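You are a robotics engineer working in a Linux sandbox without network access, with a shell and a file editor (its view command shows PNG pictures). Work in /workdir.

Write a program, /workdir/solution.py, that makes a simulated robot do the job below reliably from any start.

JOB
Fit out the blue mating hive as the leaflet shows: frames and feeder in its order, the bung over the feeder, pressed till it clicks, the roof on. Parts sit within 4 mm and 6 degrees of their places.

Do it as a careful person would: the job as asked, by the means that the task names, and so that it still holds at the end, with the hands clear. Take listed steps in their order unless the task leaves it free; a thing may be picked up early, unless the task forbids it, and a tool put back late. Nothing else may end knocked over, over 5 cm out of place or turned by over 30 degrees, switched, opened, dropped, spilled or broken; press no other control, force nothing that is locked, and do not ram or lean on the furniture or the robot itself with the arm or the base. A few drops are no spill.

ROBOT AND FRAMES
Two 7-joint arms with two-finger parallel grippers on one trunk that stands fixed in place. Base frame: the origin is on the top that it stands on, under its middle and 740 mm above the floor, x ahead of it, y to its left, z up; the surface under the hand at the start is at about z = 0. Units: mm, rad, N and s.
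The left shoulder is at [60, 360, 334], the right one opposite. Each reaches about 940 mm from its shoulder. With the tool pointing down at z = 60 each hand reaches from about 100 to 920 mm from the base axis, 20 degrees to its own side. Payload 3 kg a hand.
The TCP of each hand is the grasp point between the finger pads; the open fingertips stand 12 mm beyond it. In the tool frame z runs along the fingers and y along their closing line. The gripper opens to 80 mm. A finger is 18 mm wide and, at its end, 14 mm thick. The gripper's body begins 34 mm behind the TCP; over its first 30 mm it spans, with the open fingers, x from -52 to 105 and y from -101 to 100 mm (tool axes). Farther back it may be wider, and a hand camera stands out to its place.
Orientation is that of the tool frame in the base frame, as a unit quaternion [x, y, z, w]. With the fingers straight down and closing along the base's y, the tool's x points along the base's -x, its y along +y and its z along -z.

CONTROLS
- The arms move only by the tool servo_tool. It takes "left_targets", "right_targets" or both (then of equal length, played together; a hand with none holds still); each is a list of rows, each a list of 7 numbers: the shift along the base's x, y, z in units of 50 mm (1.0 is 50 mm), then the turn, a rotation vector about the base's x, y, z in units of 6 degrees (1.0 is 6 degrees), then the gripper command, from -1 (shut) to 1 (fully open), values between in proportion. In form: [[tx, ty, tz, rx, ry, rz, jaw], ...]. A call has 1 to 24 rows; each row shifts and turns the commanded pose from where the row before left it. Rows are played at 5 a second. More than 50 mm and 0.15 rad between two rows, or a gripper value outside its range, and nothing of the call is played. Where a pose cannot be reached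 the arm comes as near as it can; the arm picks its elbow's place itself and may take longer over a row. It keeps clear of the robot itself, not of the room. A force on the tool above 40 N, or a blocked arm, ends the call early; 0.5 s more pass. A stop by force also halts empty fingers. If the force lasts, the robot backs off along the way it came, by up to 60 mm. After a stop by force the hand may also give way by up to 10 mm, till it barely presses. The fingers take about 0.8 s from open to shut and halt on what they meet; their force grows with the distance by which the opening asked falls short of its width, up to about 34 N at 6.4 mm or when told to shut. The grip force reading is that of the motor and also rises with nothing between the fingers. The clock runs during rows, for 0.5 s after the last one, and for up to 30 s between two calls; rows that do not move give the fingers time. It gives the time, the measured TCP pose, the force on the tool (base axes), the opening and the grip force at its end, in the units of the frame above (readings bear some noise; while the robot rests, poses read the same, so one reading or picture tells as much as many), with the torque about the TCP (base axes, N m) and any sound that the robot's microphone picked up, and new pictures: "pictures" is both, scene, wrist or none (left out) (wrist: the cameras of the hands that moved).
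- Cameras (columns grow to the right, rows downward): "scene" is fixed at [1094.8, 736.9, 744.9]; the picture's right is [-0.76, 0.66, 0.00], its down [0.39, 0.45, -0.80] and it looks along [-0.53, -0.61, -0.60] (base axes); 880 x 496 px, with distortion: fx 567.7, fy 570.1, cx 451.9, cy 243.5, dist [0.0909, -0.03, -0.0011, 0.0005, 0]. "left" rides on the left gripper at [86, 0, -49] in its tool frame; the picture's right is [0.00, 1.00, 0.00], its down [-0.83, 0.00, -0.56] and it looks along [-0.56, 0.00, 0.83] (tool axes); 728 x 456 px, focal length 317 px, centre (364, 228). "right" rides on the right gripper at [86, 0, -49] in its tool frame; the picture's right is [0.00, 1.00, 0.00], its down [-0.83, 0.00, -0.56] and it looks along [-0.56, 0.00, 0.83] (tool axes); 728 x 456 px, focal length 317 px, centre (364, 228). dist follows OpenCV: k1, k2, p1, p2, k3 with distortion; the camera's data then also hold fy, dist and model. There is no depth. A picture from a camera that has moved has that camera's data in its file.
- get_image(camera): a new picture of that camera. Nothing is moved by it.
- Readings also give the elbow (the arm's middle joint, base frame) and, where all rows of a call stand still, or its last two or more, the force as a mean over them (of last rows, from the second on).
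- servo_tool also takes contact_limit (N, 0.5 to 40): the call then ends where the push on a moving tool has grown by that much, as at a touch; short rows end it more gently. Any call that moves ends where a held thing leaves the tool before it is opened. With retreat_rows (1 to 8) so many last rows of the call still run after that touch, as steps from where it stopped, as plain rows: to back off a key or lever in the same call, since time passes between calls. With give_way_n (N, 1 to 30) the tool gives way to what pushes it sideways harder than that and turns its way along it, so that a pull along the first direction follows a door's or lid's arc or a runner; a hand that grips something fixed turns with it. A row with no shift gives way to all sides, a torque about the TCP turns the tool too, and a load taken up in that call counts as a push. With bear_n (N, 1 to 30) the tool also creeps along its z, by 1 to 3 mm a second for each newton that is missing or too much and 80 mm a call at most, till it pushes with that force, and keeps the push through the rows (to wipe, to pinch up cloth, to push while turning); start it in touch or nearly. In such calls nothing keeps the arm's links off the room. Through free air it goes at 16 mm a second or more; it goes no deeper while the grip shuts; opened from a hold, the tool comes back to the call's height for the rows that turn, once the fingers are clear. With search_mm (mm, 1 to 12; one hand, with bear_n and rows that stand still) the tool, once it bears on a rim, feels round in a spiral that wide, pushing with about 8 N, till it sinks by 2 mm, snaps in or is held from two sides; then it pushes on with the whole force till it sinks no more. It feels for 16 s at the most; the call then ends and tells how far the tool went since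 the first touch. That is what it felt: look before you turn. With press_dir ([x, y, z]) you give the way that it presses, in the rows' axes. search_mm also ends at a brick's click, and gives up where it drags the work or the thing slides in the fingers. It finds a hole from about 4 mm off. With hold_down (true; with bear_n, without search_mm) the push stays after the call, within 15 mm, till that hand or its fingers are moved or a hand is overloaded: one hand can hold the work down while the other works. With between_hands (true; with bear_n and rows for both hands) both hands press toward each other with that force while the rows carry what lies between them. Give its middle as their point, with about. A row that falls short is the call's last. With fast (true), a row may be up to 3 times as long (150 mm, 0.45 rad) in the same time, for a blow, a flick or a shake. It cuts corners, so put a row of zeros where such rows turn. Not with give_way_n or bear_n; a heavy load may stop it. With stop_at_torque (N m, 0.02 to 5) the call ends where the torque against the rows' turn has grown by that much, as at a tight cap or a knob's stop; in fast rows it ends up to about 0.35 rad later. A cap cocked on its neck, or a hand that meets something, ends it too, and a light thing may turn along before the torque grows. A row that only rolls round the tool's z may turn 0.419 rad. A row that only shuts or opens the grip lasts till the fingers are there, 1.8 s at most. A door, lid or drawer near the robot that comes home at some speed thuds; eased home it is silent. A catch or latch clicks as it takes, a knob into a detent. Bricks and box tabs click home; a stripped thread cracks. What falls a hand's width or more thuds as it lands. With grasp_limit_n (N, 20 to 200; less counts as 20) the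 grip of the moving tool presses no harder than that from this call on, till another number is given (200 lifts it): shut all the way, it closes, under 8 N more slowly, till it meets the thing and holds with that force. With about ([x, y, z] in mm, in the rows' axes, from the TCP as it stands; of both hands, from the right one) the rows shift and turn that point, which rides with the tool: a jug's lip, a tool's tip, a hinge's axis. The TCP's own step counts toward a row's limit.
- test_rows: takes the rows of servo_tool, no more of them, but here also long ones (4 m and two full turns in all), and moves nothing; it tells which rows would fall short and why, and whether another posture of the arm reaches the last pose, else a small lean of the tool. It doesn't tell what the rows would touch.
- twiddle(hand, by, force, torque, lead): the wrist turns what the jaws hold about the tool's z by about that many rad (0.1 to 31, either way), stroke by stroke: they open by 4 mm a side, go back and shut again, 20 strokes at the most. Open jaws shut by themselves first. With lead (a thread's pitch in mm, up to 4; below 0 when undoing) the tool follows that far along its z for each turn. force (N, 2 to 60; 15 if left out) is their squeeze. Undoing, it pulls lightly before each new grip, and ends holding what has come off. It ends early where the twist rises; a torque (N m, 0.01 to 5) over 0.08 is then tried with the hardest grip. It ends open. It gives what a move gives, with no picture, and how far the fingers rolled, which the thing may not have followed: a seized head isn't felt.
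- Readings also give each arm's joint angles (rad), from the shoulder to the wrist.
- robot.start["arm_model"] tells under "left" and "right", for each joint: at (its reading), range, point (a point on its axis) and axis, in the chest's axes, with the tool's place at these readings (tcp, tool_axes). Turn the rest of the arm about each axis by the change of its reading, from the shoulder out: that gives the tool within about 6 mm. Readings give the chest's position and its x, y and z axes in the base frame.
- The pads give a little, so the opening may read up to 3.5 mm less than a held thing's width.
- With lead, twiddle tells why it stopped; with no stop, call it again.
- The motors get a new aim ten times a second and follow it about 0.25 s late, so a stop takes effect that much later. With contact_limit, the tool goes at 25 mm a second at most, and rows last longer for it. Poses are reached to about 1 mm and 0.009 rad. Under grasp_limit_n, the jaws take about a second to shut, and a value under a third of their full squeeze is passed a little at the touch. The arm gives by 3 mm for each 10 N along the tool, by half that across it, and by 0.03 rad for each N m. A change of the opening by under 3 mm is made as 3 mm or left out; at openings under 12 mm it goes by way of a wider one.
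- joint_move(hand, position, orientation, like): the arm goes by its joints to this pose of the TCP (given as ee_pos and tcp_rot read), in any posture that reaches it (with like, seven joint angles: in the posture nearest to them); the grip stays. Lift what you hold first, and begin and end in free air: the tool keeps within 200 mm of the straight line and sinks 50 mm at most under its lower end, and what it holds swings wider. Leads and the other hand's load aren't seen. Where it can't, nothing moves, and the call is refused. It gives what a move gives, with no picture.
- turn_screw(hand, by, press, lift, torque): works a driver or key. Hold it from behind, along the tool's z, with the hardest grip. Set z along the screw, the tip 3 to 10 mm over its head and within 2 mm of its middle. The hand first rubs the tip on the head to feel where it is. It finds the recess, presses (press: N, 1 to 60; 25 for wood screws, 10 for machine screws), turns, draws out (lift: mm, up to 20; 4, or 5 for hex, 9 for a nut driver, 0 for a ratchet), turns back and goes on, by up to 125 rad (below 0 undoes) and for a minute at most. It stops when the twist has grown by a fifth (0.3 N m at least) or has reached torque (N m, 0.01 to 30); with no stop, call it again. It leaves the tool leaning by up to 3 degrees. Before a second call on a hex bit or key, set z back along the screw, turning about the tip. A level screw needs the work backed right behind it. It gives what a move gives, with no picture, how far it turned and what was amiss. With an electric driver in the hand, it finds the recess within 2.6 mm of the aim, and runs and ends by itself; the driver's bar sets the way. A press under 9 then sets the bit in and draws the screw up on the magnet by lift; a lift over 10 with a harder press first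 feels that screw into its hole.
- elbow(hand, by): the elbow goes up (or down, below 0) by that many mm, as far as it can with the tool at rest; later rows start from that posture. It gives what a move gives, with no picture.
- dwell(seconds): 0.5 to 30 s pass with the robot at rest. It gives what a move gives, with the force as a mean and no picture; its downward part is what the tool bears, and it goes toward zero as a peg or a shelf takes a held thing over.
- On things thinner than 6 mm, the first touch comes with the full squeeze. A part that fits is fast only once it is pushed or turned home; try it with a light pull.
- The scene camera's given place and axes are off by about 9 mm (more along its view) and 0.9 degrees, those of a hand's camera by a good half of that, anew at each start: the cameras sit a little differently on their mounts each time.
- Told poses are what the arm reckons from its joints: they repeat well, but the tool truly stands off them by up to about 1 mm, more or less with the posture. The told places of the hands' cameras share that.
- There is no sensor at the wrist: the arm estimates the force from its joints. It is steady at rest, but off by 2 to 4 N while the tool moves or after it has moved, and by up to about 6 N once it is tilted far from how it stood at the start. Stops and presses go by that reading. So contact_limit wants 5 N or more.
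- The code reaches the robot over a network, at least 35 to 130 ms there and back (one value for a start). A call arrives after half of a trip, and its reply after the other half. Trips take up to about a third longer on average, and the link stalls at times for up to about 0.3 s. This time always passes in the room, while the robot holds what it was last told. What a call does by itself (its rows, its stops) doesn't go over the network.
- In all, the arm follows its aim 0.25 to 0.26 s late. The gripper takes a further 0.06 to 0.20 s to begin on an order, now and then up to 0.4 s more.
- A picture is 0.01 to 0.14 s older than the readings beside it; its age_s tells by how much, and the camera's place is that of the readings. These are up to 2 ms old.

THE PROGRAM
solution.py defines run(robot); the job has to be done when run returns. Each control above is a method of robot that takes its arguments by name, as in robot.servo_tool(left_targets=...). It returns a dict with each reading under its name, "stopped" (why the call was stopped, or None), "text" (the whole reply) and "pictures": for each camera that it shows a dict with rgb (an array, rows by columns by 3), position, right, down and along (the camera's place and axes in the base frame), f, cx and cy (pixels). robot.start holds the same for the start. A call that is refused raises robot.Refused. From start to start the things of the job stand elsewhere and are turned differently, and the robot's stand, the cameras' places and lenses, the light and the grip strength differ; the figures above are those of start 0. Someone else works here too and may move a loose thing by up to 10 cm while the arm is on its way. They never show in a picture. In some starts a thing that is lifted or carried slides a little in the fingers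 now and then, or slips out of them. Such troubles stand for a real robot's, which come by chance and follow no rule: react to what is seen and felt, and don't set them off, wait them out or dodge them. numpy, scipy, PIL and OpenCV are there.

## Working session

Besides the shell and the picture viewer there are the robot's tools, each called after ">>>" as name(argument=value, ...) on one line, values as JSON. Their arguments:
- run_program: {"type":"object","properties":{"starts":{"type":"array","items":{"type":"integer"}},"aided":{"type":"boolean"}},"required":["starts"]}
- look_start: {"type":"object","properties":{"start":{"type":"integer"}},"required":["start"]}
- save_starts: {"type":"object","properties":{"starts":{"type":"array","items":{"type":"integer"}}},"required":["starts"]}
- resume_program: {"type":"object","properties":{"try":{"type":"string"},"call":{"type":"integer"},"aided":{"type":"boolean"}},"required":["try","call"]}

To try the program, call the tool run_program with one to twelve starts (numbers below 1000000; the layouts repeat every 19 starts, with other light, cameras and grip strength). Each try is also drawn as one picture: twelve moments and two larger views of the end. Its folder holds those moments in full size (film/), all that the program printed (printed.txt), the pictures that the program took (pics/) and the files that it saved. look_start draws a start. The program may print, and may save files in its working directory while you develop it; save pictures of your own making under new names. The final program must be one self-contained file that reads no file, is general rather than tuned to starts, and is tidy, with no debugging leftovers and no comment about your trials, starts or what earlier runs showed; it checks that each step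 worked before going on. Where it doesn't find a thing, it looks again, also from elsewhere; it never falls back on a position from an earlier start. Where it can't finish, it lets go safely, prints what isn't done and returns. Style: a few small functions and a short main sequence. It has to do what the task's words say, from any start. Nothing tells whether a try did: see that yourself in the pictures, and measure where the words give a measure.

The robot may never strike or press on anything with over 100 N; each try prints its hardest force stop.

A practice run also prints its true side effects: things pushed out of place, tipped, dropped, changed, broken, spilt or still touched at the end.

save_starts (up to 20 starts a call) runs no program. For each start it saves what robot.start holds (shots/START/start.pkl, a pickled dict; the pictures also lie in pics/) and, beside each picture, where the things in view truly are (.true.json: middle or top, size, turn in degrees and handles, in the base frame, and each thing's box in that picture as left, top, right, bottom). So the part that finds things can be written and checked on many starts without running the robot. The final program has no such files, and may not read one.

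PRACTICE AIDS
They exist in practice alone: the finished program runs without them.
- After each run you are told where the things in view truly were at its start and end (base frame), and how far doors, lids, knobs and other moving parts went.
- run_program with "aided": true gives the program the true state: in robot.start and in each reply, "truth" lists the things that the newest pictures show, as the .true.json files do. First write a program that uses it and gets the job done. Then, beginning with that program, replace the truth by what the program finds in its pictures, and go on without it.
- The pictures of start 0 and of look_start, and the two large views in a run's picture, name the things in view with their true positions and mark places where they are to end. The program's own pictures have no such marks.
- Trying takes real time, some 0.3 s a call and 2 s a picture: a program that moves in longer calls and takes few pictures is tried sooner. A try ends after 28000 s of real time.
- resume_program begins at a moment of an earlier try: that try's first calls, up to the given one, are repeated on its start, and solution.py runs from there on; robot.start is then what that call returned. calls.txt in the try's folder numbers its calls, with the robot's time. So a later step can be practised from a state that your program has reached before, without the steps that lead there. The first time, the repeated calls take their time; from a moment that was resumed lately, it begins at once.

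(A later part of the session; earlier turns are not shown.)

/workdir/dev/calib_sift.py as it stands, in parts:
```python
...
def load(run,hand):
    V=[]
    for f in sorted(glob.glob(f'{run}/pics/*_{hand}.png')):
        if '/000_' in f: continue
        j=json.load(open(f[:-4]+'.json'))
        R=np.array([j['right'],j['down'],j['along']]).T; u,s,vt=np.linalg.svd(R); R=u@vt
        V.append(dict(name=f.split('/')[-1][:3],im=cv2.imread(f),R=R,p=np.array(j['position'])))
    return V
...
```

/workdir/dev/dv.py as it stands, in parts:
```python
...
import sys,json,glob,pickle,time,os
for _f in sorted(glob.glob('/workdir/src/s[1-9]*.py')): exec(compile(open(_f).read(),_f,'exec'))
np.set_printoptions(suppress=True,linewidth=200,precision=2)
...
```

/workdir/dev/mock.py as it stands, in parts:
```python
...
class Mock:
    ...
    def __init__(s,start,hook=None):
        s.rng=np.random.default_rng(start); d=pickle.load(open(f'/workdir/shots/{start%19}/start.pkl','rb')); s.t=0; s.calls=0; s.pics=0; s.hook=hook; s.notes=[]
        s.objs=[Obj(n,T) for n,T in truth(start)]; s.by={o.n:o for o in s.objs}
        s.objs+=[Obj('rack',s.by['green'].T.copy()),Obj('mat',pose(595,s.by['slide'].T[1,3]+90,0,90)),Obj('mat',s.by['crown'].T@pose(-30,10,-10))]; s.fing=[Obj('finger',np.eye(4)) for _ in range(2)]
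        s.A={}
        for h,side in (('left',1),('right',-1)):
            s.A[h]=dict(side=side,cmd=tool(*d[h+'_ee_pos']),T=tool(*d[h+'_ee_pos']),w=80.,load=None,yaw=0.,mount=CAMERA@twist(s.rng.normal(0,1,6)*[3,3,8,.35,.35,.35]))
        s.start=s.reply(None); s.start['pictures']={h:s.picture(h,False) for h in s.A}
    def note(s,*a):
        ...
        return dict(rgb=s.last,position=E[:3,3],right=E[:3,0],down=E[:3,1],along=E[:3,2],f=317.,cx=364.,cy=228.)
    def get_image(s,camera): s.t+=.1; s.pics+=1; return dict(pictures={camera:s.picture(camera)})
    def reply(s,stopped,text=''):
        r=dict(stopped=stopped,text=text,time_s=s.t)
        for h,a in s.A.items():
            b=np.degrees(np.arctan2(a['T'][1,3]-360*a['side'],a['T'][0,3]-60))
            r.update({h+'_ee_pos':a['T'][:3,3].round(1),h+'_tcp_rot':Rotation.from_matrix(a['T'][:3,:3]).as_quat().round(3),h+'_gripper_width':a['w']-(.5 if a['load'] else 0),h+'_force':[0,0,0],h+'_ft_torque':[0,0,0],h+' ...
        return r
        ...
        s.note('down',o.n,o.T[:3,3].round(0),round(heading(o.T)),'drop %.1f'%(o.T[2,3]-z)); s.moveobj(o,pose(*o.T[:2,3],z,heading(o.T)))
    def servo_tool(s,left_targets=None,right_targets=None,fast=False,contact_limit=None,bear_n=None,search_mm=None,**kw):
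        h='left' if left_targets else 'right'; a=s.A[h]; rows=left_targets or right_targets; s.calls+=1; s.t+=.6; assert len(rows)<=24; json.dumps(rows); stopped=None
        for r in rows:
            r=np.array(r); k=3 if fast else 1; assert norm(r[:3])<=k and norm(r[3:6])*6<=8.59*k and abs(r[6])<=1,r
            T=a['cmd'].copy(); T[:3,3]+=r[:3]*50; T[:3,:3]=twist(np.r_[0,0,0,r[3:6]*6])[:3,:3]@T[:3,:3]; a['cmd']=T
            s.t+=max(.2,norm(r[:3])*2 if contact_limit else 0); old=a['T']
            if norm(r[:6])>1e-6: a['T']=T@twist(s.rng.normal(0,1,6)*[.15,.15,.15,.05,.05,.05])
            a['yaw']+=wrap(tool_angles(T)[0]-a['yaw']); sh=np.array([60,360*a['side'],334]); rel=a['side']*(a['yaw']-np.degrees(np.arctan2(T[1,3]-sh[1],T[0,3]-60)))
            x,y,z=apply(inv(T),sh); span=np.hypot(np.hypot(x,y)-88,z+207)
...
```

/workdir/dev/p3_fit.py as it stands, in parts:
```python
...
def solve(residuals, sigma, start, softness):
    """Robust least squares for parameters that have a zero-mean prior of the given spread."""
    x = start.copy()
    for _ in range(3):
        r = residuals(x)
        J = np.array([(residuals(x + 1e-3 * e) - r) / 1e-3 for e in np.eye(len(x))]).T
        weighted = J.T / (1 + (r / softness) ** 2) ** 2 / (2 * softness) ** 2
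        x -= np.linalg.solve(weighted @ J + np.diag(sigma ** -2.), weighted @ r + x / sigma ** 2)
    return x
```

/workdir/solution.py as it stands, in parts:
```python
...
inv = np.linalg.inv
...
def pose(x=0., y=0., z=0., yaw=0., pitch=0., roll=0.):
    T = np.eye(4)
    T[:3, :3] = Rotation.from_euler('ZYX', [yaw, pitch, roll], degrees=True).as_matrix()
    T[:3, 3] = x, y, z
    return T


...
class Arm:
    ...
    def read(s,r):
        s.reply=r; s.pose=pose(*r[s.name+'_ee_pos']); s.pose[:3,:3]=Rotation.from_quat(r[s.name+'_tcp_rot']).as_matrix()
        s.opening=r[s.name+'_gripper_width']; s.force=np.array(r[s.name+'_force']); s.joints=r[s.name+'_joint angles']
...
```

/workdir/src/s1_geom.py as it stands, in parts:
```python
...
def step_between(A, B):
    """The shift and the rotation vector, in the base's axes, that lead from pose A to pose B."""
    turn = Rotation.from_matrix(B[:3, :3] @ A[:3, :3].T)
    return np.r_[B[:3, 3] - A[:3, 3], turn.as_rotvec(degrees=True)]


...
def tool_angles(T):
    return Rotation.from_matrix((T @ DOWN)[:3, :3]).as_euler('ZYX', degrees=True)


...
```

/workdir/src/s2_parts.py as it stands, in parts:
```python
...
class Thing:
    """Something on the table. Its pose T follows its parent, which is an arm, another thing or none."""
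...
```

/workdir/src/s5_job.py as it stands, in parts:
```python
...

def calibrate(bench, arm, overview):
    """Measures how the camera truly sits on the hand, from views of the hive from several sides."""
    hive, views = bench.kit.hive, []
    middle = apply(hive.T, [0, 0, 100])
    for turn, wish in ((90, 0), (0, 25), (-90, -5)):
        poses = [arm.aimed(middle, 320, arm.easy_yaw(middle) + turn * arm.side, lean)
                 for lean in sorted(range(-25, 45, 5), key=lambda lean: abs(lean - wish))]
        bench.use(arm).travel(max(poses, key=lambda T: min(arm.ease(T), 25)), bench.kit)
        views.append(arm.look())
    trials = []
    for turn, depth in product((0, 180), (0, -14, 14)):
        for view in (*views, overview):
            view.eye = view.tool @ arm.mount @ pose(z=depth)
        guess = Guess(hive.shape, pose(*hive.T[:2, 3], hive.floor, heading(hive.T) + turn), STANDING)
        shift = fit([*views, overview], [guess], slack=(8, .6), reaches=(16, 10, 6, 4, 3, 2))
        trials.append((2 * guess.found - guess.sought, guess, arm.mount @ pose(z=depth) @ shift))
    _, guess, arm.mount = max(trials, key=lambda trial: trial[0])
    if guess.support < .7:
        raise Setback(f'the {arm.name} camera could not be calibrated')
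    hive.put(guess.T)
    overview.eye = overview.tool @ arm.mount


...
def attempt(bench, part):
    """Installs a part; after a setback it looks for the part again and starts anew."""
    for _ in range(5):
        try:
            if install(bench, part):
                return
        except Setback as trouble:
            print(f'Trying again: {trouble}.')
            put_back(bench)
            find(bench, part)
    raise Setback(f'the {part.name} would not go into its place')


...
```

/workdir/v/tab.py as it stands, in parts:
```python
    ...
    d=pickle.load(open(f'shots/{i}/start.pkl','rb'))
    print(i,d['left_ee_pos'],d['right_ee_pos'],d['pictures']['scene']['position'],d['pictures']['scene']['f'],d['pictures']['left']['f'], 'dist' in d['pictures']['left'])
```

```bash
cd /workdir && cat > dev/hook.py <<'E'


# ================================================================ DEV ONLY
import pickle, sys, time, zlib, traceback, base64
np.set_printoptions(suppress=True, linewidth=200, precision=1, floatmode='fixed')
DEV = dict(ONLY={}, STATE=None, TRIES=2)
#DEVCONFIG
TR = open('trace.txt', 'w', buffering=1)
def tr(*a): print(*a, file=TR)
def P6(T): return np.r_[T[:3, 3], Rotation.from_matrix(T[:3, :3]).as_euler('ZYX', degrees=True)]
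class Recorder:
    def __init__(s, robot):
        s.robot, s.start, s.Refused, s.n, s.t, s.truth = robot, robot.start, robot.Refused, 0, 0, None
        s.f = open('log.pkl', 'wb'); s.dump('start', {}, robot.start)
    def dump(s, name, args, r):
        q = dict(r); q['pictures'] = {c: {**p, 'rgb': zlib.crc32(np.ascontiguousarray(p['rgb']).tobytes())} for c, p in (r.get('pictures') or {}).items()}
        pickle.dump((name, args, q), s.f); s.f.flush()
    def __getattr__(s, name):
        def call(**args):
            r = getattr(s.robot, name)(**args); s.n += 1; s.dump(name, args, r)
            st = '>'.join(f.name for f in traceback.extract_stack()[:-1] if f.name not in ('run', 'attempt', 'install', 'play', 'follow', '<module>', 'look', 'main', 'dev_run') and f.filename == run.__code__.co_filename)
            if name == 'get_image':
                tr(f'#{s.n} {st} PIC {args["camera"]}'); s.truth = r.get('truth')
            else:
                s.t = r['time_s']; hs = [h for h in ('left', 'right') if args.get(h + '_targets') or args.get('hand') == h] or ['left']
                for h in hs:
                    T = pose(*r[h + '_ee_pos']); T[:3, :3] = Rotation.from_quat(r[h + '_tcp_rot']).as_matrix()
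                    o = {k: v for k, v in args.items() if not k.endswith('_targets') and v}
                    extra = {k: v for k, v in r.items() if not k.startswith(('left_', 'right_', 'chest', 'pictures', 'text', 'time_s', 'truth', 'taken')) and v is not None}
                    tr(f'#{s.n} t{s.t:.0f} {st} {h[0]}{len(args.get(h + "_targets", []))}', o or '', np.r_[T[:3, 3], tool_angles(T)], 'F', np.array(r[h + '_force']), 'w', r[h + '_gripper_width'], extra or '')
            return r
        return call
_fit = fit
def fit(views, guesses, *a, **k):
    before = [g.T for g in guesses]; out = _fit(views, guesses, *a, **k); who = sys._getframe(1).f_code.co_name
    if who not in ('rate', 'calibrate'):
        for g, B in zip(guesses, before): tr(f'    {who} {g.shape.colour} {g.found}/{g.sought}', P6(g.T), 'moved', step_between(np.eye(4), inv(B) @ g.T))
        if len(guesses) == 2: tr('    rel', P6(inv(guesses[1].T) @ guesses[0].T))
    return out
_put = Thing.put
def put(s, T, parent=None):
    who = sys._getframe(1).f_code.co_name; _put(s, T, parent)
    if who in ('spot', 'take', 'refresh', 'calibrate'): tr(f'    put {who} {s.name}', P6(T), 'mark %.2f' % sys._getframe(1).f_locals.get('mark', 0))
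Thing.put = put
_attempt = attempt
def state(bench):
    k = bench.kit; idx = lambda p: None if p is None else p.name if isinstance(p, Arm) else k.things.index(p)
    return dict(arms=[(a.mount, a.jaw) for a in bench.arms], things=[(t.local, idx(t.parent)) for t in k.things])
def restore(bench, S):
    k = bench.kit
    for a, (m, j) in zip(bench.arms, S['arms']): a.mount, a.jaw = m, j
    while len(k.things) < len(S['things']): k.things.append(Thing('rack', RACK_BAY, 0, 180))
    for t, (l, p) in zip(k.things, S['things']): t.local, t.parent = l, None if p is None else k.things[p]
def attempt(bench, part):
    R = bench.arms[0].robot; i = bench.kit.parts.index(part)
    only = DEV['ONLY'].get(round(R.start['left_ee_pos'][1]), DEV['ONLY'].get(0))
    if only is not None and i not in only: return
    pickle.dump(state(bench), open(f'state_{i}_{R.n}.pkl', 'wb')); tr(f'=== {i} {part.name} from call {R.n}')
    try: _attempt(bench, part)
    finally: print(f'{i}@{R.t:.0f}', end=' ')
_run = run
def run(robot):
    global survey
    if DEV['STATE']:
        S = pickle.loads(base64.b64decode(DEV['STATE'])); survey = lambda bench: restore(bench, S)
        robot.start['pictures'] = {h: dict(position=[0, 0, 0], right=[1, 0, 0], down=[0, 1, 0], along=[0, 0, 1], rgb=np.zeros(1)) for h in ('left', 'right')}
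    _run(Recorder(robot))
E
cat > dev/build.py <<'E'
# python3 dev/build.py [final | only=<layout>:<i,j,..>;... | state=<file>]
import sys,glob,base64,pickle
src=''.join(open(f).read() for f in sorted(glob.glob('/workdir/src/s[1-9]*.py')))
if 'final' not in sys.argv:
    cfg=''
    for a in sys.argv[1:]:
        k,v=a.split('=',1)
        if k=='only':
            for item in v.split(';'):
                l,ids=item.split(':'); key=0 if l=='*' else round(pickle.load(open(f'/workdir/shots/{l}/start.pkl','rb'))['left_ee_pos'][1])
                cfg+=f"DEV['ONLY'][{key}]={[int(i) for i in ids.split(',') if i]}\n"
        if k=='state': cfg+=f"DEV['STATE']={base64.b64encode(open(v,'rb').read())!r}\n"
    src+=open('/workdir/dev/hook.py').read().replace('#DEVCONFIG\n',cfg)
open('/workdir/solution.py','w').write(src); compile(src,'s','exec'); print(len(src.splitlines()),'lines')
E
export OMP_NUM_THREADS=1; sed -i 's/    for _ in range(5):\n        try/XX/' src/s5_job.py; python3 - <<'E'
s=open('/workdir/src/s5_job.py').read()
s=s.replace("""    for _ in range(5):
        try:""","""    for _ in range(3):
        try:""")
open('/workdir/src/s5_job.py','w').write(s)
E
python3 dev/build.py 'only=1:0,1;9:2,3,4;6:8,9,10,11;0:8,9,10,11'
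mkdir -p /tmp/mk && cd /tmp/mk && cat > t.py <<'E'
src=open('/workdir/dev/mock.py').read().split("if __name__")[0]; exec(src)
import importlib.util; sp=importlib.util.spec_from_file_location('sol','/workdir/solution.py'); S=importlib.util.module_from_spec(sp); sp.loader.exec_module(S)
m=Mock(int(sys.argv[1])); m.start['pictures']['left']['rgb']=m.start['pictures']['right']['rgb']=np.zeros(1); S.run(m)
E
python3 t.py 6; tail -30 trace.txt | cut -c1-190; ls
```

```text
1051 lines
   MOCK t=42 grip left crown [-1.3  0.0  4.9] [ 5.0 15.0 -0.0]
   MOCK t=54 seat crown 0.0 [-0.3 -0.3 -0.8 -0.0  0.0  0.1]
8@56    MOCK t=63 grip left cage [ 2.2 -0.2  3.8] [ 5.0  0.0 -0.0]
   MOCK t=77 seat cage -36.0 [-0.4  0.7 -0.5 -0.6  0.1 -0.1]
9@78    MOCK t=86 grip left bung [-0.5 -0.0  7.6] [30.0 -0.0 -0.0]
   MOCK t=100 seat bung 90.0 [ 0.4 -0.2 -2.2 -0.1  0.0 34.8]
10@101    MOCK t=117 grip right roof [ 0.4 -0.2  4.1] [128.0  -0.0   0.0]
   MOCK t=129 seat roof 0.0 [ 0.3 -0.0 -1.2 -0.0 -0.1 -0.1]
11@131 #68 t104 refresh>look_down>use>park>travel l10 {'fast': True} [320.2 600.1 430.3  -2.3   0.1   0.1] F [0 0 0] w 52.0 
#69 t108 refresh>look_down>travel r18 {'fast': True} [337.2 244.6 309.2  -0.1  14.9   0.1] F [0 0 0] w 80.0 
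#70 refresh>look_down PIC right
    put refresh hive body [403.0 247.4  -0.2  88.0   0.0   0.0] mark 0.81
#71 t112 take>travel r16 {'fast': True} [ 596.6 -259.6  142.3  127.9    0.1   -0.2] F [0 0 0] w 36.0 
#72 take PIC right
    put take roof [ 596.0 -259.8   10.0  128.0   -0.0   -0.0] mark 0.81
#73 t113 take>move r2  [ 596.2 -260.2  116.5  128.0   -0.1    0.1] F [0 0 0] w 36.0 
#74 t115 take>feel r7 {'contact_limit': 9} [ 595.6 -259.8   82.1  128.0    0.0    0.0] F [0 0 0] w 36.0 
#75 t117 take>fingers r1  [ 595.6 -259.8   82.1  128.0    0.0    0.0] F [0 0 0] w 15.0 
    put take roof [ 595.8 -260.0   10.0  128.0   -0.0    0.0] mark 0.81
#76 t118 take r3  [ 595.9 -259.4  105.9  127.9    0.0    0.0] F [0 0 0] w 15.0 
#77 t123 insert>travel r21  [403.1 247.6 271.4  88.2   0.0   0.0] F [0 0 0] w 15.0 
#78 insert>line_up PIC right
    line_up metal 139/149 [403.1 247.2 199.3  88.2   0.0  -0.0] moved [-0.1 -0.0 -0.0 -0.0  0.0  0.0]
    line_up blue 0/0 [403.0 247.4  -0.2  88.0   0.0   0.0] moved [ 0.0  0.0 -0.0 -0.0 -0.0 -0.0]
    rel [ -0.2   0.0 199.4   0.2  -0.0  -0.0]
#79 t124 insert>move r3  [402.9 247.7 231.9  87.9   0.1   0.1] F [0 0 0] w 15.0 
#80 t126 insert>feel r6 {'contact_limit': 9} [403.4 247.9 222.9  88.1   0.1   0.1] F [0 0 0] w 15.0 
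#81 t128 insert>feel r7 {'contact_limit': 9} [403.1 247.9 210.0  87.9  -0.1  -0.1] F [0 0 0] w 15.0 
#82 t129 let_go>fingers r1  [403.1 247.9 210.0  87.9  -0.1  -0.1] F [0 0 0] w 36.0 
#83 t131 let_go>move r4  [403.3 247.8 279.8  88.1  -0.1  -0.1] F [0 0 0] w 36.0 
#84 seated PIC right
    seated metal 184/202 [403.1 247.4 139.0  88.1  -0.0  -0.0] moved [-0.0  0.0  0.2 -0.1 -0.1  0.1]
    seated blue 0/0 [403.0 247.4  -0.2  88.0   0.0   0.0] moved [ 0.0  0.0 -0.0 -0.0 -0.0 -0.0]
    rel [ -0.0   0.0 139.2   0.1  -0.1  -0.1]
    seated metal 41/200 [402.8 245.4 150.3  88.2  -0.1   0.5] moved [-2.1  0.2 -0.6  0.5 -0.1  0.2]
    seated blue 0/0 [403.0 247.4  -0.2  88.0   0.0   0.0] moved [ 0.0  0.0 -0.0 -0.0 -0.0 -0.0]
    rel [ -2.1   0.2 150.4   0.2  -0.1   0.5]
#85 t135 park>travel r18 {'fast': True} [ 319.9 -600.1  430.0    2.3   -0.1    0.1] F [0 0 0] w 36.0 
log.pkl
state_10_50.pkl
state_11_67.pkl
state_8_18.pkl
state_9_34.pkl
t.py
trace.txt
```

>>> run_program(starts=[1,9,6,0], aided=true)

```text
start 1: the program ran to its end; ended at 160 s after 83 calls; force stops 0; side effects: none; picture: runs/007_start1/film.png
truly, at the start (base frame, mm): hive body middle [392.0, 190.0, 79.0], turned 92.0 degrees; floor slide middle [591.0, 166.0, 21.0], turned -6.0 degrees; entrance block middle [610.0, 308.0, 20.0], turned 84.0 degrees; yellow wax frame middle [389.0, 513.0, 69.0], turned 87.0 degrees; brown comb frame middle [385.0, 433.0, 69.0], turned 87.0 degrees; brown comb frame middle [393.0, 593.0, 69.0], turned 87.0 degrees; yellow wax frame middle [395.0, 633.0, 69.0], turned 87.0 degrees; yellow wax frame middle [387.0, 473.0, 69.0], turned 87.0 degrees; frame feeder middle [391.0, 553.0, 69.0], turned 87.0 degrees; crown board middle [570.0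, 524.0, 24.0], turned 87.0 degrees; queen cage middle [632.0, -1.0, 46.0], turned -128.0 degrees; hive roof middle [571.0, -252.0, 49.0], turned 139.0 degrees; cork bung middle [473.0, -29.0, 32.0], turned 96.0 degrees; left hive board middle [524.0, -132.0, 33.0], turned 96.0 degrees; front hive board middle [595.0, 211.0, 5.0], turned 84.0 degrees; right hive board middle [480.0, 529.0, 54.0], turned 87.0 degrees
truly, at the end (base frame, mm): hive body middle [330.0, 117.0, 82.0], turned 91.0 degrees; floor slide middle [485.0, 117.0, 19.0], turned 90.0 degrees; entrance block middle [610.0, 308.0, 20.0], turned 84.0 degrees; yellow wax frame middle [389.0, 513.0, 69.0], turned 87.0 degrees; brown comb frame middle [385.0, 433.0, 69.0], turned 87.0 degrees; brown comb frame middle [393.0, 593.0, 69.0], turned 87.0 degrees; yellow wax frame middle [395.0, 633.0, 69.0], turned 87.0 degrees; yellow wax frame middle [387.0, 473.0, 69.0], turned 87.0 degrees; frame feeder middle [391.0, 553.0, 69.0], turned 87.0 degrees; crown board middle [570.0, 524.0, 24.0], turned 87.0 degrees; queen cage middle [632.0, -1.0, 46.0], turned -128.0 degrees; hive roof middle [571.0, -252.0, 49.0], turned 139.0 degrees; cork bung middle [474.0, -29.0, 32.0], turned 96.0 degrees; right hive board middle [480.0, 529.0, 54.0], turned 87.0 degrees
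Trying again: the hive body is not to be seen.
0@155 Stopped, as the floor slide would not go into its place. Not fitted: floor slide, entrance block, yellow frame, brown frame, brown frame, yellow frame, yellow frame, frame feeder, crown board, queen cage, bung, roof

start 9: the program ran to its end; ended at 136 s after 72 calls; force stops 0; side effects: none; picture: runs/007_start9/film.png
truly, at the start (base frame, mm): hive body middle [397.0, 239.0, 79.0], turned 86.0 degrees; floor slide middle [597.0, 101.0, 21.0], turned -176.0 degrees; entrance block middle [645.0, 265.0, 20.0], turned 160.0 degrees; yellow wax frame middle [418.0, 511.0, 69.0], turned 89.0 degrees; brown comb frame middle [417.0, 431.0, 69.0], turned 89.0 degrees; brown comb frame middle [419.0, 591.0, 69.0], turned 89.0 degrees; yellow wax frame middle [420.0, 631.0, 69.0], turned 89.0 degrees; yellow wax frame middle [418.0, 471.0, 69.0], turned 89.0 degrees; frame feeder middle [419.0, 551.0, 69.0], turned 89.0 degrees; crown board middle [598.0, 528.0, 24.0], turned 89.0 degrees; queen cage middle [613.0, -69.0, 46.0], turned -14.0 degrees; hive roof middle [557.0, -217.0, 49.0], turned -172.0 degrees; cork bung middle [434.0, -76.0, 32.0], turned 100.0 degrees; right hive board middle [508.0, 529.0, 54.0], turned 89.0 degrees; front hive board middle [598.0, 168.0, 5.0], turned 91.0 degrees; left hive board middle [492.0, -176.0, 33.0], turned 100.0 degrees
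truly, at the end (base frame, mm): hive body middle [398.0, 238.0, 79.0], turned 84.0 degrees; floor slide middle [597.0, 101.0, 21.0], turned -176.0 degrees; entrance block middle [645.0, 265.0, 20.0], turned 160.0 degrees; yellow wax frame middle [418.0, 511.0, 69.0], turned 89.0 degrees; brown comb frame middle [387.0, 221.0, 103.0], turned 84.0 degrees; brown comb frame middle [383.0, 184.0, 103.0], turned 84.0 degrees; yellow wax frame middle [379.0, 149.0, 103.0], turned 84.0 degrees; yellow wax frame middle [418.0, 471.0, 69.0], turned 89.0 degrees; frame feeder middle [419.0, 551.0, 69.0], turned 89.0 degrees; crown board middle [598.0, 528.0, 24.0], turned 89.0 degrees; queen cage middle [613.0, -69.0, 46.0], turned -14.0 degrees; hive roof middle [557.0, -217.0, 49.0], turned -172.0 degrees; cork bung middle [434.0, -76.0, 32.0], turned 100.0 degrees
2@79 3@107 4@133

start 6: the program ran to its end; ended at 247 s after 126 calls; force stops 1, the hardest at 40 N; side effects: none; picture: runs/007_start6/film.png
truly, at the start (base frame, mm): hive body middle [412.0, 247.0, 79.0], turned 88.0 degrees; floor slide middle [608.0, 133.0, 21.0], turned 2.0 degrees; entrance block middle [629.0, 294.0, 20.0], turned -12.0 degrees; yellow wax frame middle [398.0, 549.0, 69.0], turned 95.0 degrees; brown comb frame middle [405.0, 469.0, 69.0], turned 95.0 degrees; brown comb frame middle [391.0, 629.0, 69.0], turned 95.0 degrees; yellow wax frame middle [387.0, 669.0, 69.0], turned 95.0 degrees; yellow wax frame middle [401.0, 509.0, 69.0], turned 95.0 degrees; frame feeder middle [394.0, 589.0, 69.0], turned 95.0 degrees; crown board middle [575.0, 585.0, 24.0], turned 95.0 degrees; queen cage middle [579.0, -30.0, 50.0], turned 95.0 degrees; hive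 roof middle [596.0, -260.0, 49.0], turned 128.0 degrees; cork bung middle [489.0, -37.0, 32.0], turned 95.0 degrees; right hive board middle [486.0, 577.0, 54.0], turned 95.0 degrees; hive leaflet middle [219.0, -68.0, 133.0], turned 88.0 degrees; left hive board middle [537.0, -142.0, 33.0], turned 95.0 degrees
truly, at the end (base frame, mm): hive body middle [408.0, 243.0, 79.0], turned 93.0 degrees; floor slide middle [608.0, 133.0, 21.0], turned 2.0 degrees; entrance block middle [629.0, 294.0, 20.0], turned -12.0 degrees; yellow wax frame middle [398.0, 549.0, 69.0], turned 95.0 degrees; brown comb frame middle [405.0, 469.0, 69.0], turned 95.0 degrees; brown comb frame middle [391.0, 629.0, 69.0], turned 95.0 degrees; yellow wax frame middle [387.0, 669.0, 69.0], turned 95.0 degrees; yellow wax frame middle [401.0, 509.0, 69.0], turned 95.0 degrees; frame feeder middle [394.0, 589.0, 69.0], turned 95.0 degrees; hive roof middle [400.0, 242.0, 184.0], turned 93.0 degrees; right hive board middle [486.0, 577.0, 54.0], turned 95.0 degrees; new carrot seed tin middle [230.0, 930.0, 141.0], turned 106.0 degrees
8@64 9@94 10@128 Trying again: the hive body is not to be seen.
11@244 Stopped, as the roof is not to be seen. Not fitted: roof

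start 0: the program ran to its end; ended at 169 s after 87 calls; force stops 0; side effects: none; picture: runs/007_start0/film.png
truly, at the start (base frame, mm): hive body middle [410.0, -4.0, 79.0], turned 90.0 degrees; floor slide middle [612.0, -42.0, 21.0], turned -97.0 degrees; entrance block middle [620.0, 115.0, 20.0], turned 1.0 degrees; yellow wax frame middle [431.0, 294.0, 69.0], turned 98.0 degrees; brown comb frame middle [441.0, 215.0, 69.0], turned 98.0 degrees; brown comb frame middle [420.0, 374.0, 69.0], turned 98.0 degrees; yellow wax frame middle [414.0, 413.0, 69.0], turned 98.0 degrees; yellow wax frame middle [436.0, 255.0, 69.0], turned 98.0 degrees; frame feeder middle [425.0, 334.0, 69.0], turned 98.0 degrees; crown board middle [601.0, 441.0, 24.0], turned 90.0 degrees; queen cage middle [628.0, -197.0, 46.0], turned -175.0 degrees; hive roof middle [536.0, -438.0, 49.0], turned -76.0 degrees; cork bung middle [488.0, -191.0, 32.0], turned 90.0 degrees; right hive board middle [517.0, 326.0, 54.0], turned 98.0 degrees; front hive board middle [600.0, 2.0, 5.0], turned 90.0 degrees; stone dish middle [420.0, 750.0, 146.0], turned 166.0 degrees
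truly, at the end (base frame, mm): hive body middle [413.0, 1.0, 79.0], turned 93.0 degrees; floor slide middle [612.0, -42.0, 21.0], turned -97.0 degrees; entrance block middle [620.0, 115.0, 20.0], turned 1.0 degrees; yellow wax frame middle [431.0, 294.0, 69.0], turned 98.0 degrees; brown comb frame middle [441.0, 215.0, 69.0], turned 98.0 degrees; brown comb frame middle [420.0, 374.0, 69.0], turned 98.0 degrees; yellow wax frame middle [414.0, 413.0, 69.0], turned 98.0 degrees; yellow wax frame middle [436.0, 255.0, 69.0], turned 98.0 degrees; frame feeder middle [425.0, 334.0, 69.0], turned 98.0 degrees; crown board middle [404.0, 1.0, 164.0], turned 93.0 degrees; queen cage middle [406.0, -35.0, 142.0], turned -87.0 degrees; hive roof middle [536.0, -438.0, 49.0], turned -76.0 degrees; cork bung middle [399.0, 91.0, 162.0], turned 125.0 degrees; new carrot seed tin middle [230.0, 730.0, 141.0], turned 106.0 degrees; stone dish middle [420.0, 750.0, 146.0], turned 166.0 degrees; new spinach seed tin middle [230.0, 782.0, 141.0], turned 88.0 degrees
8@70 9@94 Trying again: the left arm was held up.
10@166 Stopped, as the bung is not to be seen. Not fitted: bung, roof
```

```bash
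cd /workdir && ls runs/007_start1 && cut -c1-220 runs/007_start1/trace.txt | head -150
```

```text
calls.txt
film
film.png
log.pkl
pics
printed.txt
solution.py
state_0_20.pkl
trace.txt
#1 t3 survey>travel r10 {'fast': True} [ 519.5 -231.2  454.2    0.3   30.0    0.1] F [ 0.6 -1.0  0.7] w 80.0 {"right joints allow a turn about the tool's z of": [1.745, -3.84]}
#2 survey PIC right
#3 t5 survey>travel l9 {'fast': True} [518.2 339.6 453.3  -0.1  29.9  -0.0] F [ 2.0 -1.4  0.1] w 80.0 {"left joints allow a turn about the tool's z of": [3.665, -1.92]}
#4 survey PIC left
    put spot hive body [385.0 183.9   3.6  91.2   0.2   1.1] mark 0.84
#5 t9 survey>calibrate>use>park>travel l10 {'fast': True} [320.4 600.7 430.5  -2.2  -0.1   0.0] F [ 0.8 -2.0  1.5] w 80.0 {"left joints allow a turn about the tool's z of": [4.014, -4.014]}
#6 t12 survey>calibrate>travel r12 {'fast': True} [295.3 160.1 318.7  13.7   0.1   0.1] F [-0.9 -1.2  0.4] w 80.0 {"right joints allow a turn about the tool's z of": [1.047, -4.538]}
#7 survey>calibrate PIC right
#8 t15 survey>calibrate>travel r14 {'fast': True} [387.4 189.4 338.8 104.2  25.2   0.0] F [-0.3  0.2  1.2] w 80.0 {"right joints allow a turn about the tool's z of": [2.793, -3.316]}
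#9 survey>calibrate PIC right
#10 t19 survey>calibrate>travel r14 {'fast': True} [ 496.2  212.5  309.5 -166.1   -5.3   -0.2] F [ 0.3 -1.1  0.3] w 80.0 {"right joints allow a turn about the tool's z of": [4.538, -1.396]}
#11 survey>calibrate PIC right
    put calibrate hive body [383.2 189.5   0.0  91.6   0.0   0.0] mark 0.00
#12 t24 survey>calibrate>use>park>travel r20 {'fast': True} [ 320.6 -600.1  429.6    2.3    0.1    0.3] F [ 0.1 -0.8 -0.3] w 80.0 {"right joints allow a turn about the tool's z of": [4.014, -4.014]}
#13 t28 survey>calibrate>travel l12 {'fast': True} [292.9 160.5 315.2  17.1   0.4  -0.2] F [ 1.0 -1.3  1.1] w 80.0 {"left joints allow a turn about the tool's z of": [5.585, -1.92]}
#14 survey>calibrate PIC left
#15 t31 survey>calibrate>travel l14 {'fast': True} [384.6 185.1 336.3 -72.8  24.9   0.1] F [-0.2 -1.1 -0.7] w 80.0 {"left joints allow a turn about the tool's z of": [2.967, -3.316]}
#16 survey>calibrate PIC left
#17 t35 survey>calibrate>travel l14 {'fast': True} [ 491.9  223.2  306.3 -162.8   -5.1   -0.2] F [ 0.5 -0.6 -0.3] w 80.0 {"left joints allow a turn about the tool's z of": [1.047, -4.712]}
#18 survey>calibrate PIC left
    put calibrate hive body [383.4 189.9   0.0  91.8  -0.0   0.0] mark 0.00
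    put spot stand [483.5 356.2   0.1  90.3   0.1  -0.3] mark 0.70
    put spot frame feeder [391.2 553.8 116.3  87.1  -0.4   0.0] mark 0.91
    put spot floor slide [586.7 124.2  10.5  -5.6  -0.3  -0.3] mark 0.96
    put spot entrance block [604.9 309.4  10.2  84.4   0.2   0.2] mark 0.86
    put spot yellow frame [395.1 633.0 117.1  87.2  -0.8   0.1] mark 0.83
    put spot brown frame [393.9 593.2 117.0  87.2  -0.7   0.1] mark 0.91
    put spot brown frame [386.6 434.3 115.4  87.1  -0.3   0.0] mark 0.85
    put spot yellow frame [387.2 473.8 116.5  87.2  -0.7   0.1] mark 0.65
#19 t46 survey>find>look_down>travel l20 {'fast': True} [562.5 143.2 369.6  -0.0  29.9   0.3] F [ 1.3 -0.3 -0.2] w 80.0 {"left joints allow a turn about the tool's z of": [4.189, -1.745]}
#20 survey>find>look_down PIC left
    put spot yellow frame [389.3 513.8 116.5  87.5  -0.9   0.3] mark 0.82
    put spot crown board [569.8 524.9   9.4  87.2   0.1  -0.5] mark 0.96
    put spot queen cage [631.1  -0.8  11.0  51.1   0.7   0.2] mark 0.84
    put spot bung [472.8 -28.4  21.0  -0.2   0.0   0.1] mark 0.87
    put spot roof [ 570.6 -252.5   10.7  139.1    0.2    0.0] mark 0.96
=== 0 floor slide from call 20
#21 t52 clear_front>shift>take>travel l14 {'fast': True} [315.6 188.4 187.4 -88.1  -0.1  -0.1] F [ 1.0 -1.0  1.4] w 50.0 {"left joints allow a turn about the tool's z of": [3.491, -3.84]}
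#22 clear_front>shift>take PIC left
    put take hive body [383.9 188.2   0.1  91.8   0.2  -0.1] mark 0.61
#23 t53 clear_front>shift>take>move l2  [315.5 187.2 163.1 -88.1   0.0  -0.2] F [ 0.3 -1.9  0.3] w 50.0 {"left joints allow a turn about the tool's z of": [3.491, -3.84]}
#24 t55 clear_front>shift>take>feel l8 {'contact_limit': 9} [315.6 186.1 127.8 -88.5  -0.2   0.1] F [ 0.2 -1.8  0.6] w 50.0 {"left joints allow a turn about the tool's z of": [3.316, -3.84]}
#25 t56 clear_front>shift>take>fingers l1  [315.4 186.1 127.8 -88.2  -0.2  -0.0] F [-0.8 -0.9  1.5] w 19.9 {"left joints allow a turn about the tool's z of": [3.316, -3.84]}
    put take hive body [383.4 188.3  -0.1  91.8   0.2   0.0] mark 0.61
#26 t58 clear_front>shift>take l3  [315.3 185.9 152.4 -88.2   0.0   0.0] F [ 0.3 -1.8 -7.6] w 19.9 {"left joints allow a turn about the tool's z of": [3.316, -3.84]}
#27 t60 clear_front>shift>set_down>travel l9  [327.3 119.5 152.5 -90.2  -0.6   0.8] F [ 2.2 -2.4 -5.8] w 19.9 {"left joints allow a turn about the tool's z of": [2.793, -3.665]}
#28 t62 clear_front>shift>set_down>feel l11 {'contact_limit': 7} [326.4 120.4 145.2 -89.7  -0.2   0.8] F [ 0.2  1.8 -5.4] w 19.9 {'stopped': "stopped in row 6 (left hand): the force on the tool changed by as much as was 
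#29 t63 clear_front>shift>set_down>let_go>fingers l1  [326.9 119.3 145.9 -90.2   0.2  -0.0] F [ 0.7 -0.9  0.4] w 50.0 {"left joints allow a turn about the tool's z of": [2.793, -3.665]}
#30 t65 clear_front>shift>set_down>let_go>move l4  [326.8 119.3 215.2 -90.1   0.2  -0.0] F [ 0.4 -1.1 -0.1] w 50.0 {"left joints allow a turn about the tool's z of": [3.491, -3.665]}
#31 t68 clear_front>find>look_down>travel l14 {'fast': True} [426.1 115.2 259.5  -0.3  29.9  -0.1] F [ 0.8 -0.4  0.9] w 80.0 {"left joints allow a turn about the tool's z of": [4.014, -1.571]}
#32 clear_front>find>look_down PIC left
#33 t71 clear_front>find>look_down>travel l8 {'fast': True} [562.0 143.2 368.8   0.3  30.0   0.1] F [0.4 0.4 0.6] w 80.0 {"left joints allow a turn about the tool's z of": [4.189, -1.745]}
#34 clear_front>find>look_down PIC left
#35 t74 clear_front>find>look_down>travel l11 {'fast': True} [561.8 513.9 369.9   0.1  30.0  -0.1] F [ 0.5 -0.1  0.6] w 80.0 {"left joints allow a turn about the tool's z of": [3.491, -2.269]}
#36 clear_front>find>look_down PIC left
#37 t77 clear_front>find>look_down>use>park>travel l9 {'fast': True} [320.7 599.6 429.5  -2.7   0.2   0.2] F [ 1.4 -1.6  0.5] w 80.0 {"left joints allow a turn about the tool's z of": [4.014, -4.014]}
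#38 t80 clear_front>find>look_down>travel r12 {'fast': True} [ 561.3 -243.6  364.7    0.1   30.1    0.0] F [ 0.5 -1.5  0.3] w 80.0 {"right joints allow a turn about the tool's z of": [1.745, -4.887]}
#39 clear_front>find>look_down PIC right
#40 t84 clear_front>find>look_down>use>park>travel r12 {'fast': True} [ 318.4 -599.7  429.4    2.1   -0.3    0.1] F [-1.2 -0.1 -0.7] w 80.0 {"right joints allow a turn about the tool's z of": [4.014, -4.014]}
#41 t87 clear_front>find>look_down>travel l12 {'fast': True} [401.4 143.4 369.8  -0.0  29.7  -0.1] F [ 0.6 -0.2  0.8] w 80.0 {"left joints allow a turn about the tool's z of": [4.014, -1.745]}
#42 clear_front>find>look_down PIC left
#43 t90 clear_front>find>look_down>travel l11 {'fast': True} [401.5 513.4 368.9   0.5  30.1   0.4] F [ 0.4 -1.6  0.1] w 80.0 {"left joints allow a turn about the tool's z of": [3.316, -2.443]}
#44 clear_front>find>look_down PIC left
#45 t93 clear_front>find>look_down>use>park>travel l8 {'fast': True} [320.5 599.8 430.4  -2.4   0.1  -0.1] F [ 1.0 -1.1 -0.2] w 80.0 {"left joints allow a turn about the tool's z of": [4.014, -4.014]}
#46 t96 clear_front>find>look_down>travel r11 {'fast': True} [ 401.9 -243.9  364.8    0.2   30.3    0.2] F [-0.1 -1.1  1.2] w 80.0 {"right joints allow a turn about the tool's z of": [2.967, -3.84]}
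#47 clear_front>find>look_down PIC right
#48 t99 find>look_down>use>park>travel r11 {'fast': True} [ 319.9 -600.1  429.8    2.4    0.3    0.0] F [ 0.0 -0.6  0.2] w 80.0 {"right joints allow a turn about the tool's z of": [4.014, -4.014]}
#49 t102 find>look_down>travel l14 {'fast': True} [615.5 118.4 258.4   0.3  30.0   0.1] F [ 0.9 -1.3  0.5] w 80.0 {"left joints allow a turn about the tool's z of": [4.538, -1.745]}
#50 find>look_down PIC left
    put spot floor slide [586.9 124.1  11.0  -5.6   0.1  -0.2] mark 0.71
#51 t108 shift>take>travel l17 {'fast': True} [583.6  89.0  85.9 -95.8  -0.2  -0.3] F [ 0.6 -1.5  0.6] w 31.9 {"left joints allow a turn about the tool's z of": [3.142, -3.84]}
#52 shift>take PIC left
    put take floor slide [586.8 124.2  10.4  -5.6   0.2   0.0] mark 0.55
#53 t109 shift>take>move l2  [583.7  89.4  60.8 -95.4  -0.2  -0.2] F [ 1.1 -0.6  0.5] w 31.9 {"left joints allow a turn about the tool's z of": [3.142, -3.84]}
#54 t111 shift>take>feel l8 {'contact_limit': 9} [583.9  89.8  24.2 -95.7   0.1  -0.1] F [ 0.4 -0.9  1.0] w 31.9 {"left joints allow a turn about the tool's z of": [3.142, -3.84]}
#55 t112 shift>take>fingers l1  [583.9  89.8  24.2 -95.7   0.1  -0.1] F [ 0.3 -0.8  1.2] w 12.0 {"left joints allow a turn about the tool's z of": [3.142, -3.84]}
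    put take floor slide [587.3 124.1  10.4  -5.7   0.1   0.0] mark 0.55
#56 t114 shift>take l3  [583.6  89.9  48.2 -95.7  -0.1  -0.2] F [ 0.8 -1.3 -0.6] w 12.0 {"left joints allow a turn about the tool's z of": [3.142, -3.84]}
#57 t119 shift>set_down>travel l24  [663.4 122.0  49.2  -0.2  -0.8   0.1] F [-0.6 -1.1 -0.5] w 12.0 {"left joints allow a turn about the tool's z of": [4.538, -2.269]}
#58 t120 shift>set_down>travel l1  [663.2 122.4  49.4   0.2  -0.9   0.1] F [-0.3 -0.1 -0.4] w 12.0 {"left joints allow a turn about the tool's z of": [4.538, -2.269]}
#59 t123 shift>set_down>feel l11 {'contact_limit': 7} [662.8 122.1  23.9   0.3  -0.0  -0.0] F [-0.1 -1.1  3.2] w 12.0 {"left joints allow a turn about the tool's z of": [4.538, -2.269]}
#60 t124 shift>set_down>let_go>fingers l1  [662.7 122.3  23.1   0.3  -0.3  -0.2] F [ 0.4 -0.4  2.3] w 31.9 {"left joints allow a turn about the tool's z of": [4.538, -2.269]}
#61 t126 shift>set_down>let_go>move l4  [662.8 122.3  93.4   0.3  -0.3  -0.3] F [ 0.8 -1.2 -0.4] w 31.9 {"left joints allow a turn about the tool's z of": [4.538, -2.269]}
#62 t130 take>travel l20 {'fast': True} [ 663.1  122.2   87.2 -179.8  -20.0   -0.0] F [ 0.6 -0.5  0.9] w 31.9 {"left joints allow a turn about the tool's z of": [1.396, -4.887]}
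#63 take PIC left
    put take floor slide [628.7 121.7  11.0  90.1  -0.0  -0.5] mark 0.75
#64 t131 take>move l2  [ 663.1  121.3   63.1 -179.9  -19.6    0.3] F [-0.5 -2.1  0.9] w 31.9 {"left joints allow a turn about the tool's z of": [1.396, -5.061]}
#65 t133 take>feel l7 {'contact_limit': 9} [ 664.2  122.4   28.3 -179.7  -19.3   -0.2] F [ 1.4 -1.3  0.9] w 31.9 {"left joints allow a turn about the tool's z of": [1.222, -5.061]}
#66 t134 take>fingers l1  [ 664.1  122.0   28.1 -179.9  -19.3   -0.1] F [ 1.1 -1.1  0.8] w 11.8 {"left joints allow a turn about the tool's z of": [1.222, -5.061]}
    put take floor slide [628.7 122.0  11.0  90.1  -0.1  -0.5] mark 0.75
#67 t136 take l3  [ 664.6  122.2   52.1 -179.7  -19.2   -0.2] F [ 0.7 -0.9 -0.8] w 11.8 {"left joints allow a turn about the tool's z of": [1.222, -5.061]}
#68 t138 insert>travel l8  [670.8 122.9  60.4 180.0 -19.1   0.2] F [-0.1 -0.7 -0.6] w 11.8 {"left joints allow a turn about the tool's z of": [1.222, -5.061]}
#69 insert>line_up PIC left
    line_up white 115/124 [636.5 122.7  43.0  90.1   0.4  -0.2] moved [-0.1 -1.0 -0.2  0.5  0.1  0.0]
    line_up blue 14/44 [395.9 120.0  18.3  90.3   0.2  -0.8] moved [-0.8  0.3  0.0 -0.0 -0.0 -0.0]
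    rel [   1.3 -240.9   21.3   -0.2    0.2    0.6]
#70 t139 insert>move l3  [ 646.6  120.9   60.1 -179.5  -18.6   -0.2] F [ 0.9 -1.0  0.1] w 11.8 {"left joints allow a turn about the tool's z of": [1.396, -5.061]}
#71 insert>line_up PIC left
    line_up white 111/124 [612.8 120.6  42.4  90.5   0.0  -0.6] moved [-0.1 -0.4  0.0  0.0  0.1  0.0]
    line_up blue 12/55 [395.9 119.9  18.2  90.3   0.2  -0.8] moved [-0.1 -0.1 -0.1  0.0  0.0 -0.0]
    rel [  -0.5 -217.2   21.2    0.2   -0.2    0.2]
#72 t141 insert>move l2  [ 640.3  122.1   60.3 -179.5  -18.2    0.0] F [ 0.9 -1.7 -0.2] w 11.8 {"left joints allow a turn about the tool's z of": [1.396, -5.236]}
#73 t143 insert>feel l9 {'contact_limit': 9} [ 623.5  121.5   61.3 -179.6  -19.0    0.2] F [ 3.2 -0.2  1.3] w 11.8 {"left joints allow a turn about the tool's z of": [1.396, -5.236]}
#74 insert>line_up PIC left
    line_up white 104/117 [589.4 121.0  44.1  90.6   0.5   0.1] moved [-0.1  0.2  0.2  0.4  0.1  0.1]
    line_up blue 23/59 [396.1 120.9  18.1  90.3   0.2  -0.8] moved [ 1.0 -0.2 -0.1  0.0  0.0  0.0]
    rel [  -1.1 -193.6   23.2    0.3    0.3    0.9]
#75 t147 insert>feel l24 {'contact_limit': 9} [ 564.3  121.2   59.3 -179.8  -18.1   -0.0] F [ 4.0 -0.8 -0.1] w 11.8 {'stopped': "stopped in row 17 (left hand): the force on the tool changed by as much as was asked; the c
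#76 t148 push_home>fingers l1  [563.7 121.0  58.3 179.8 -18.2   0.0] F [ 0.4 -1.2  0.7] w 31.7 {"left joints allow a turn about the tool's z of": [1.571, -5.411]}
#77 t149 push_home>move l2  [ 544.2  121.6   59.6 -179.6  -19.3   -0.1] F [ 1.2 -1.0 -0.5] w 31.7 {"left joints allow a turn about the tool's z of": [1.571, -5.411]}
#78 t151 push_home>fingers l1  [ 544.2  121.6   59.6 -179.6  -19.3   -0.1] F [ 1.3 -1.1 -0.5] w 0.0 {"left joints allow a turn about the tool's z of": [1.571, -5.411]}
#79 t153 push_home>feel l7 {'contact_limit': 12} [ 531.8  121.5   59.1 -179.6  -19.3   -0.1] F [ 0.6 -0.4  0.3] w 0.0 {"left joints allow a turn about the tool's z of": [1.571, -5.411]}
#80 t154 push_home>move l2  [ 540.8  121.5   58.9 -179.8  -18.9    0.2] F [ 0.7 -0.5  0.2] w 0.0 {"left joints allow a turn about the tool's z of": [1.571, -5.411]}
#81 t155 push_home>move l4  [ 540.9  121.6  118.8 -179.8  -18.8    0.2] F [ 0.3 -1.0 -0.1] w 0.0 {"left joints allow a turn about the tool's z of": [1.571, -4.887]}
#82 seated PIC left
    seated white 19/69 [473.6 120.8  40.4  90.0   0.8  -0.8] moved [-0.6  0.2 -0.1  0.0  0.6 -0.3]
    seated blue 85/289 [395.8 121.5  18.1  90.2   0.2  -0.8] moved [ 0.6  0.4 -0.1  0.0 -0.0 -0.1]
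    rel [ -1.1 -78.2  21.2  -0.2   0.6   0.0]
    seated white 25/78 [484.6 121.3  41.3  90.5   0.2  -0.8] moved [-0.2  1.2  0.6 -0.0 -0.0  0.2]
    seated blue 65/261 [396.8 120.5  17.9  90.2   0.2  -0.8] moved [-0.4 -0.6 -0.3  0.0  0.0 -0.1]
    rel [  0.3 -88.2  22.2   0.3  -0.0  -0.0]
#83 t160 park>travel l21 {'fast': True} [320.1 600.0 429.6  -2.2  -0.3   0.2] F [-0.2 -2.0  0.8] w 0.0 {"left joints allow a turn about the tool's z of": [4.014, -2.269]}
```

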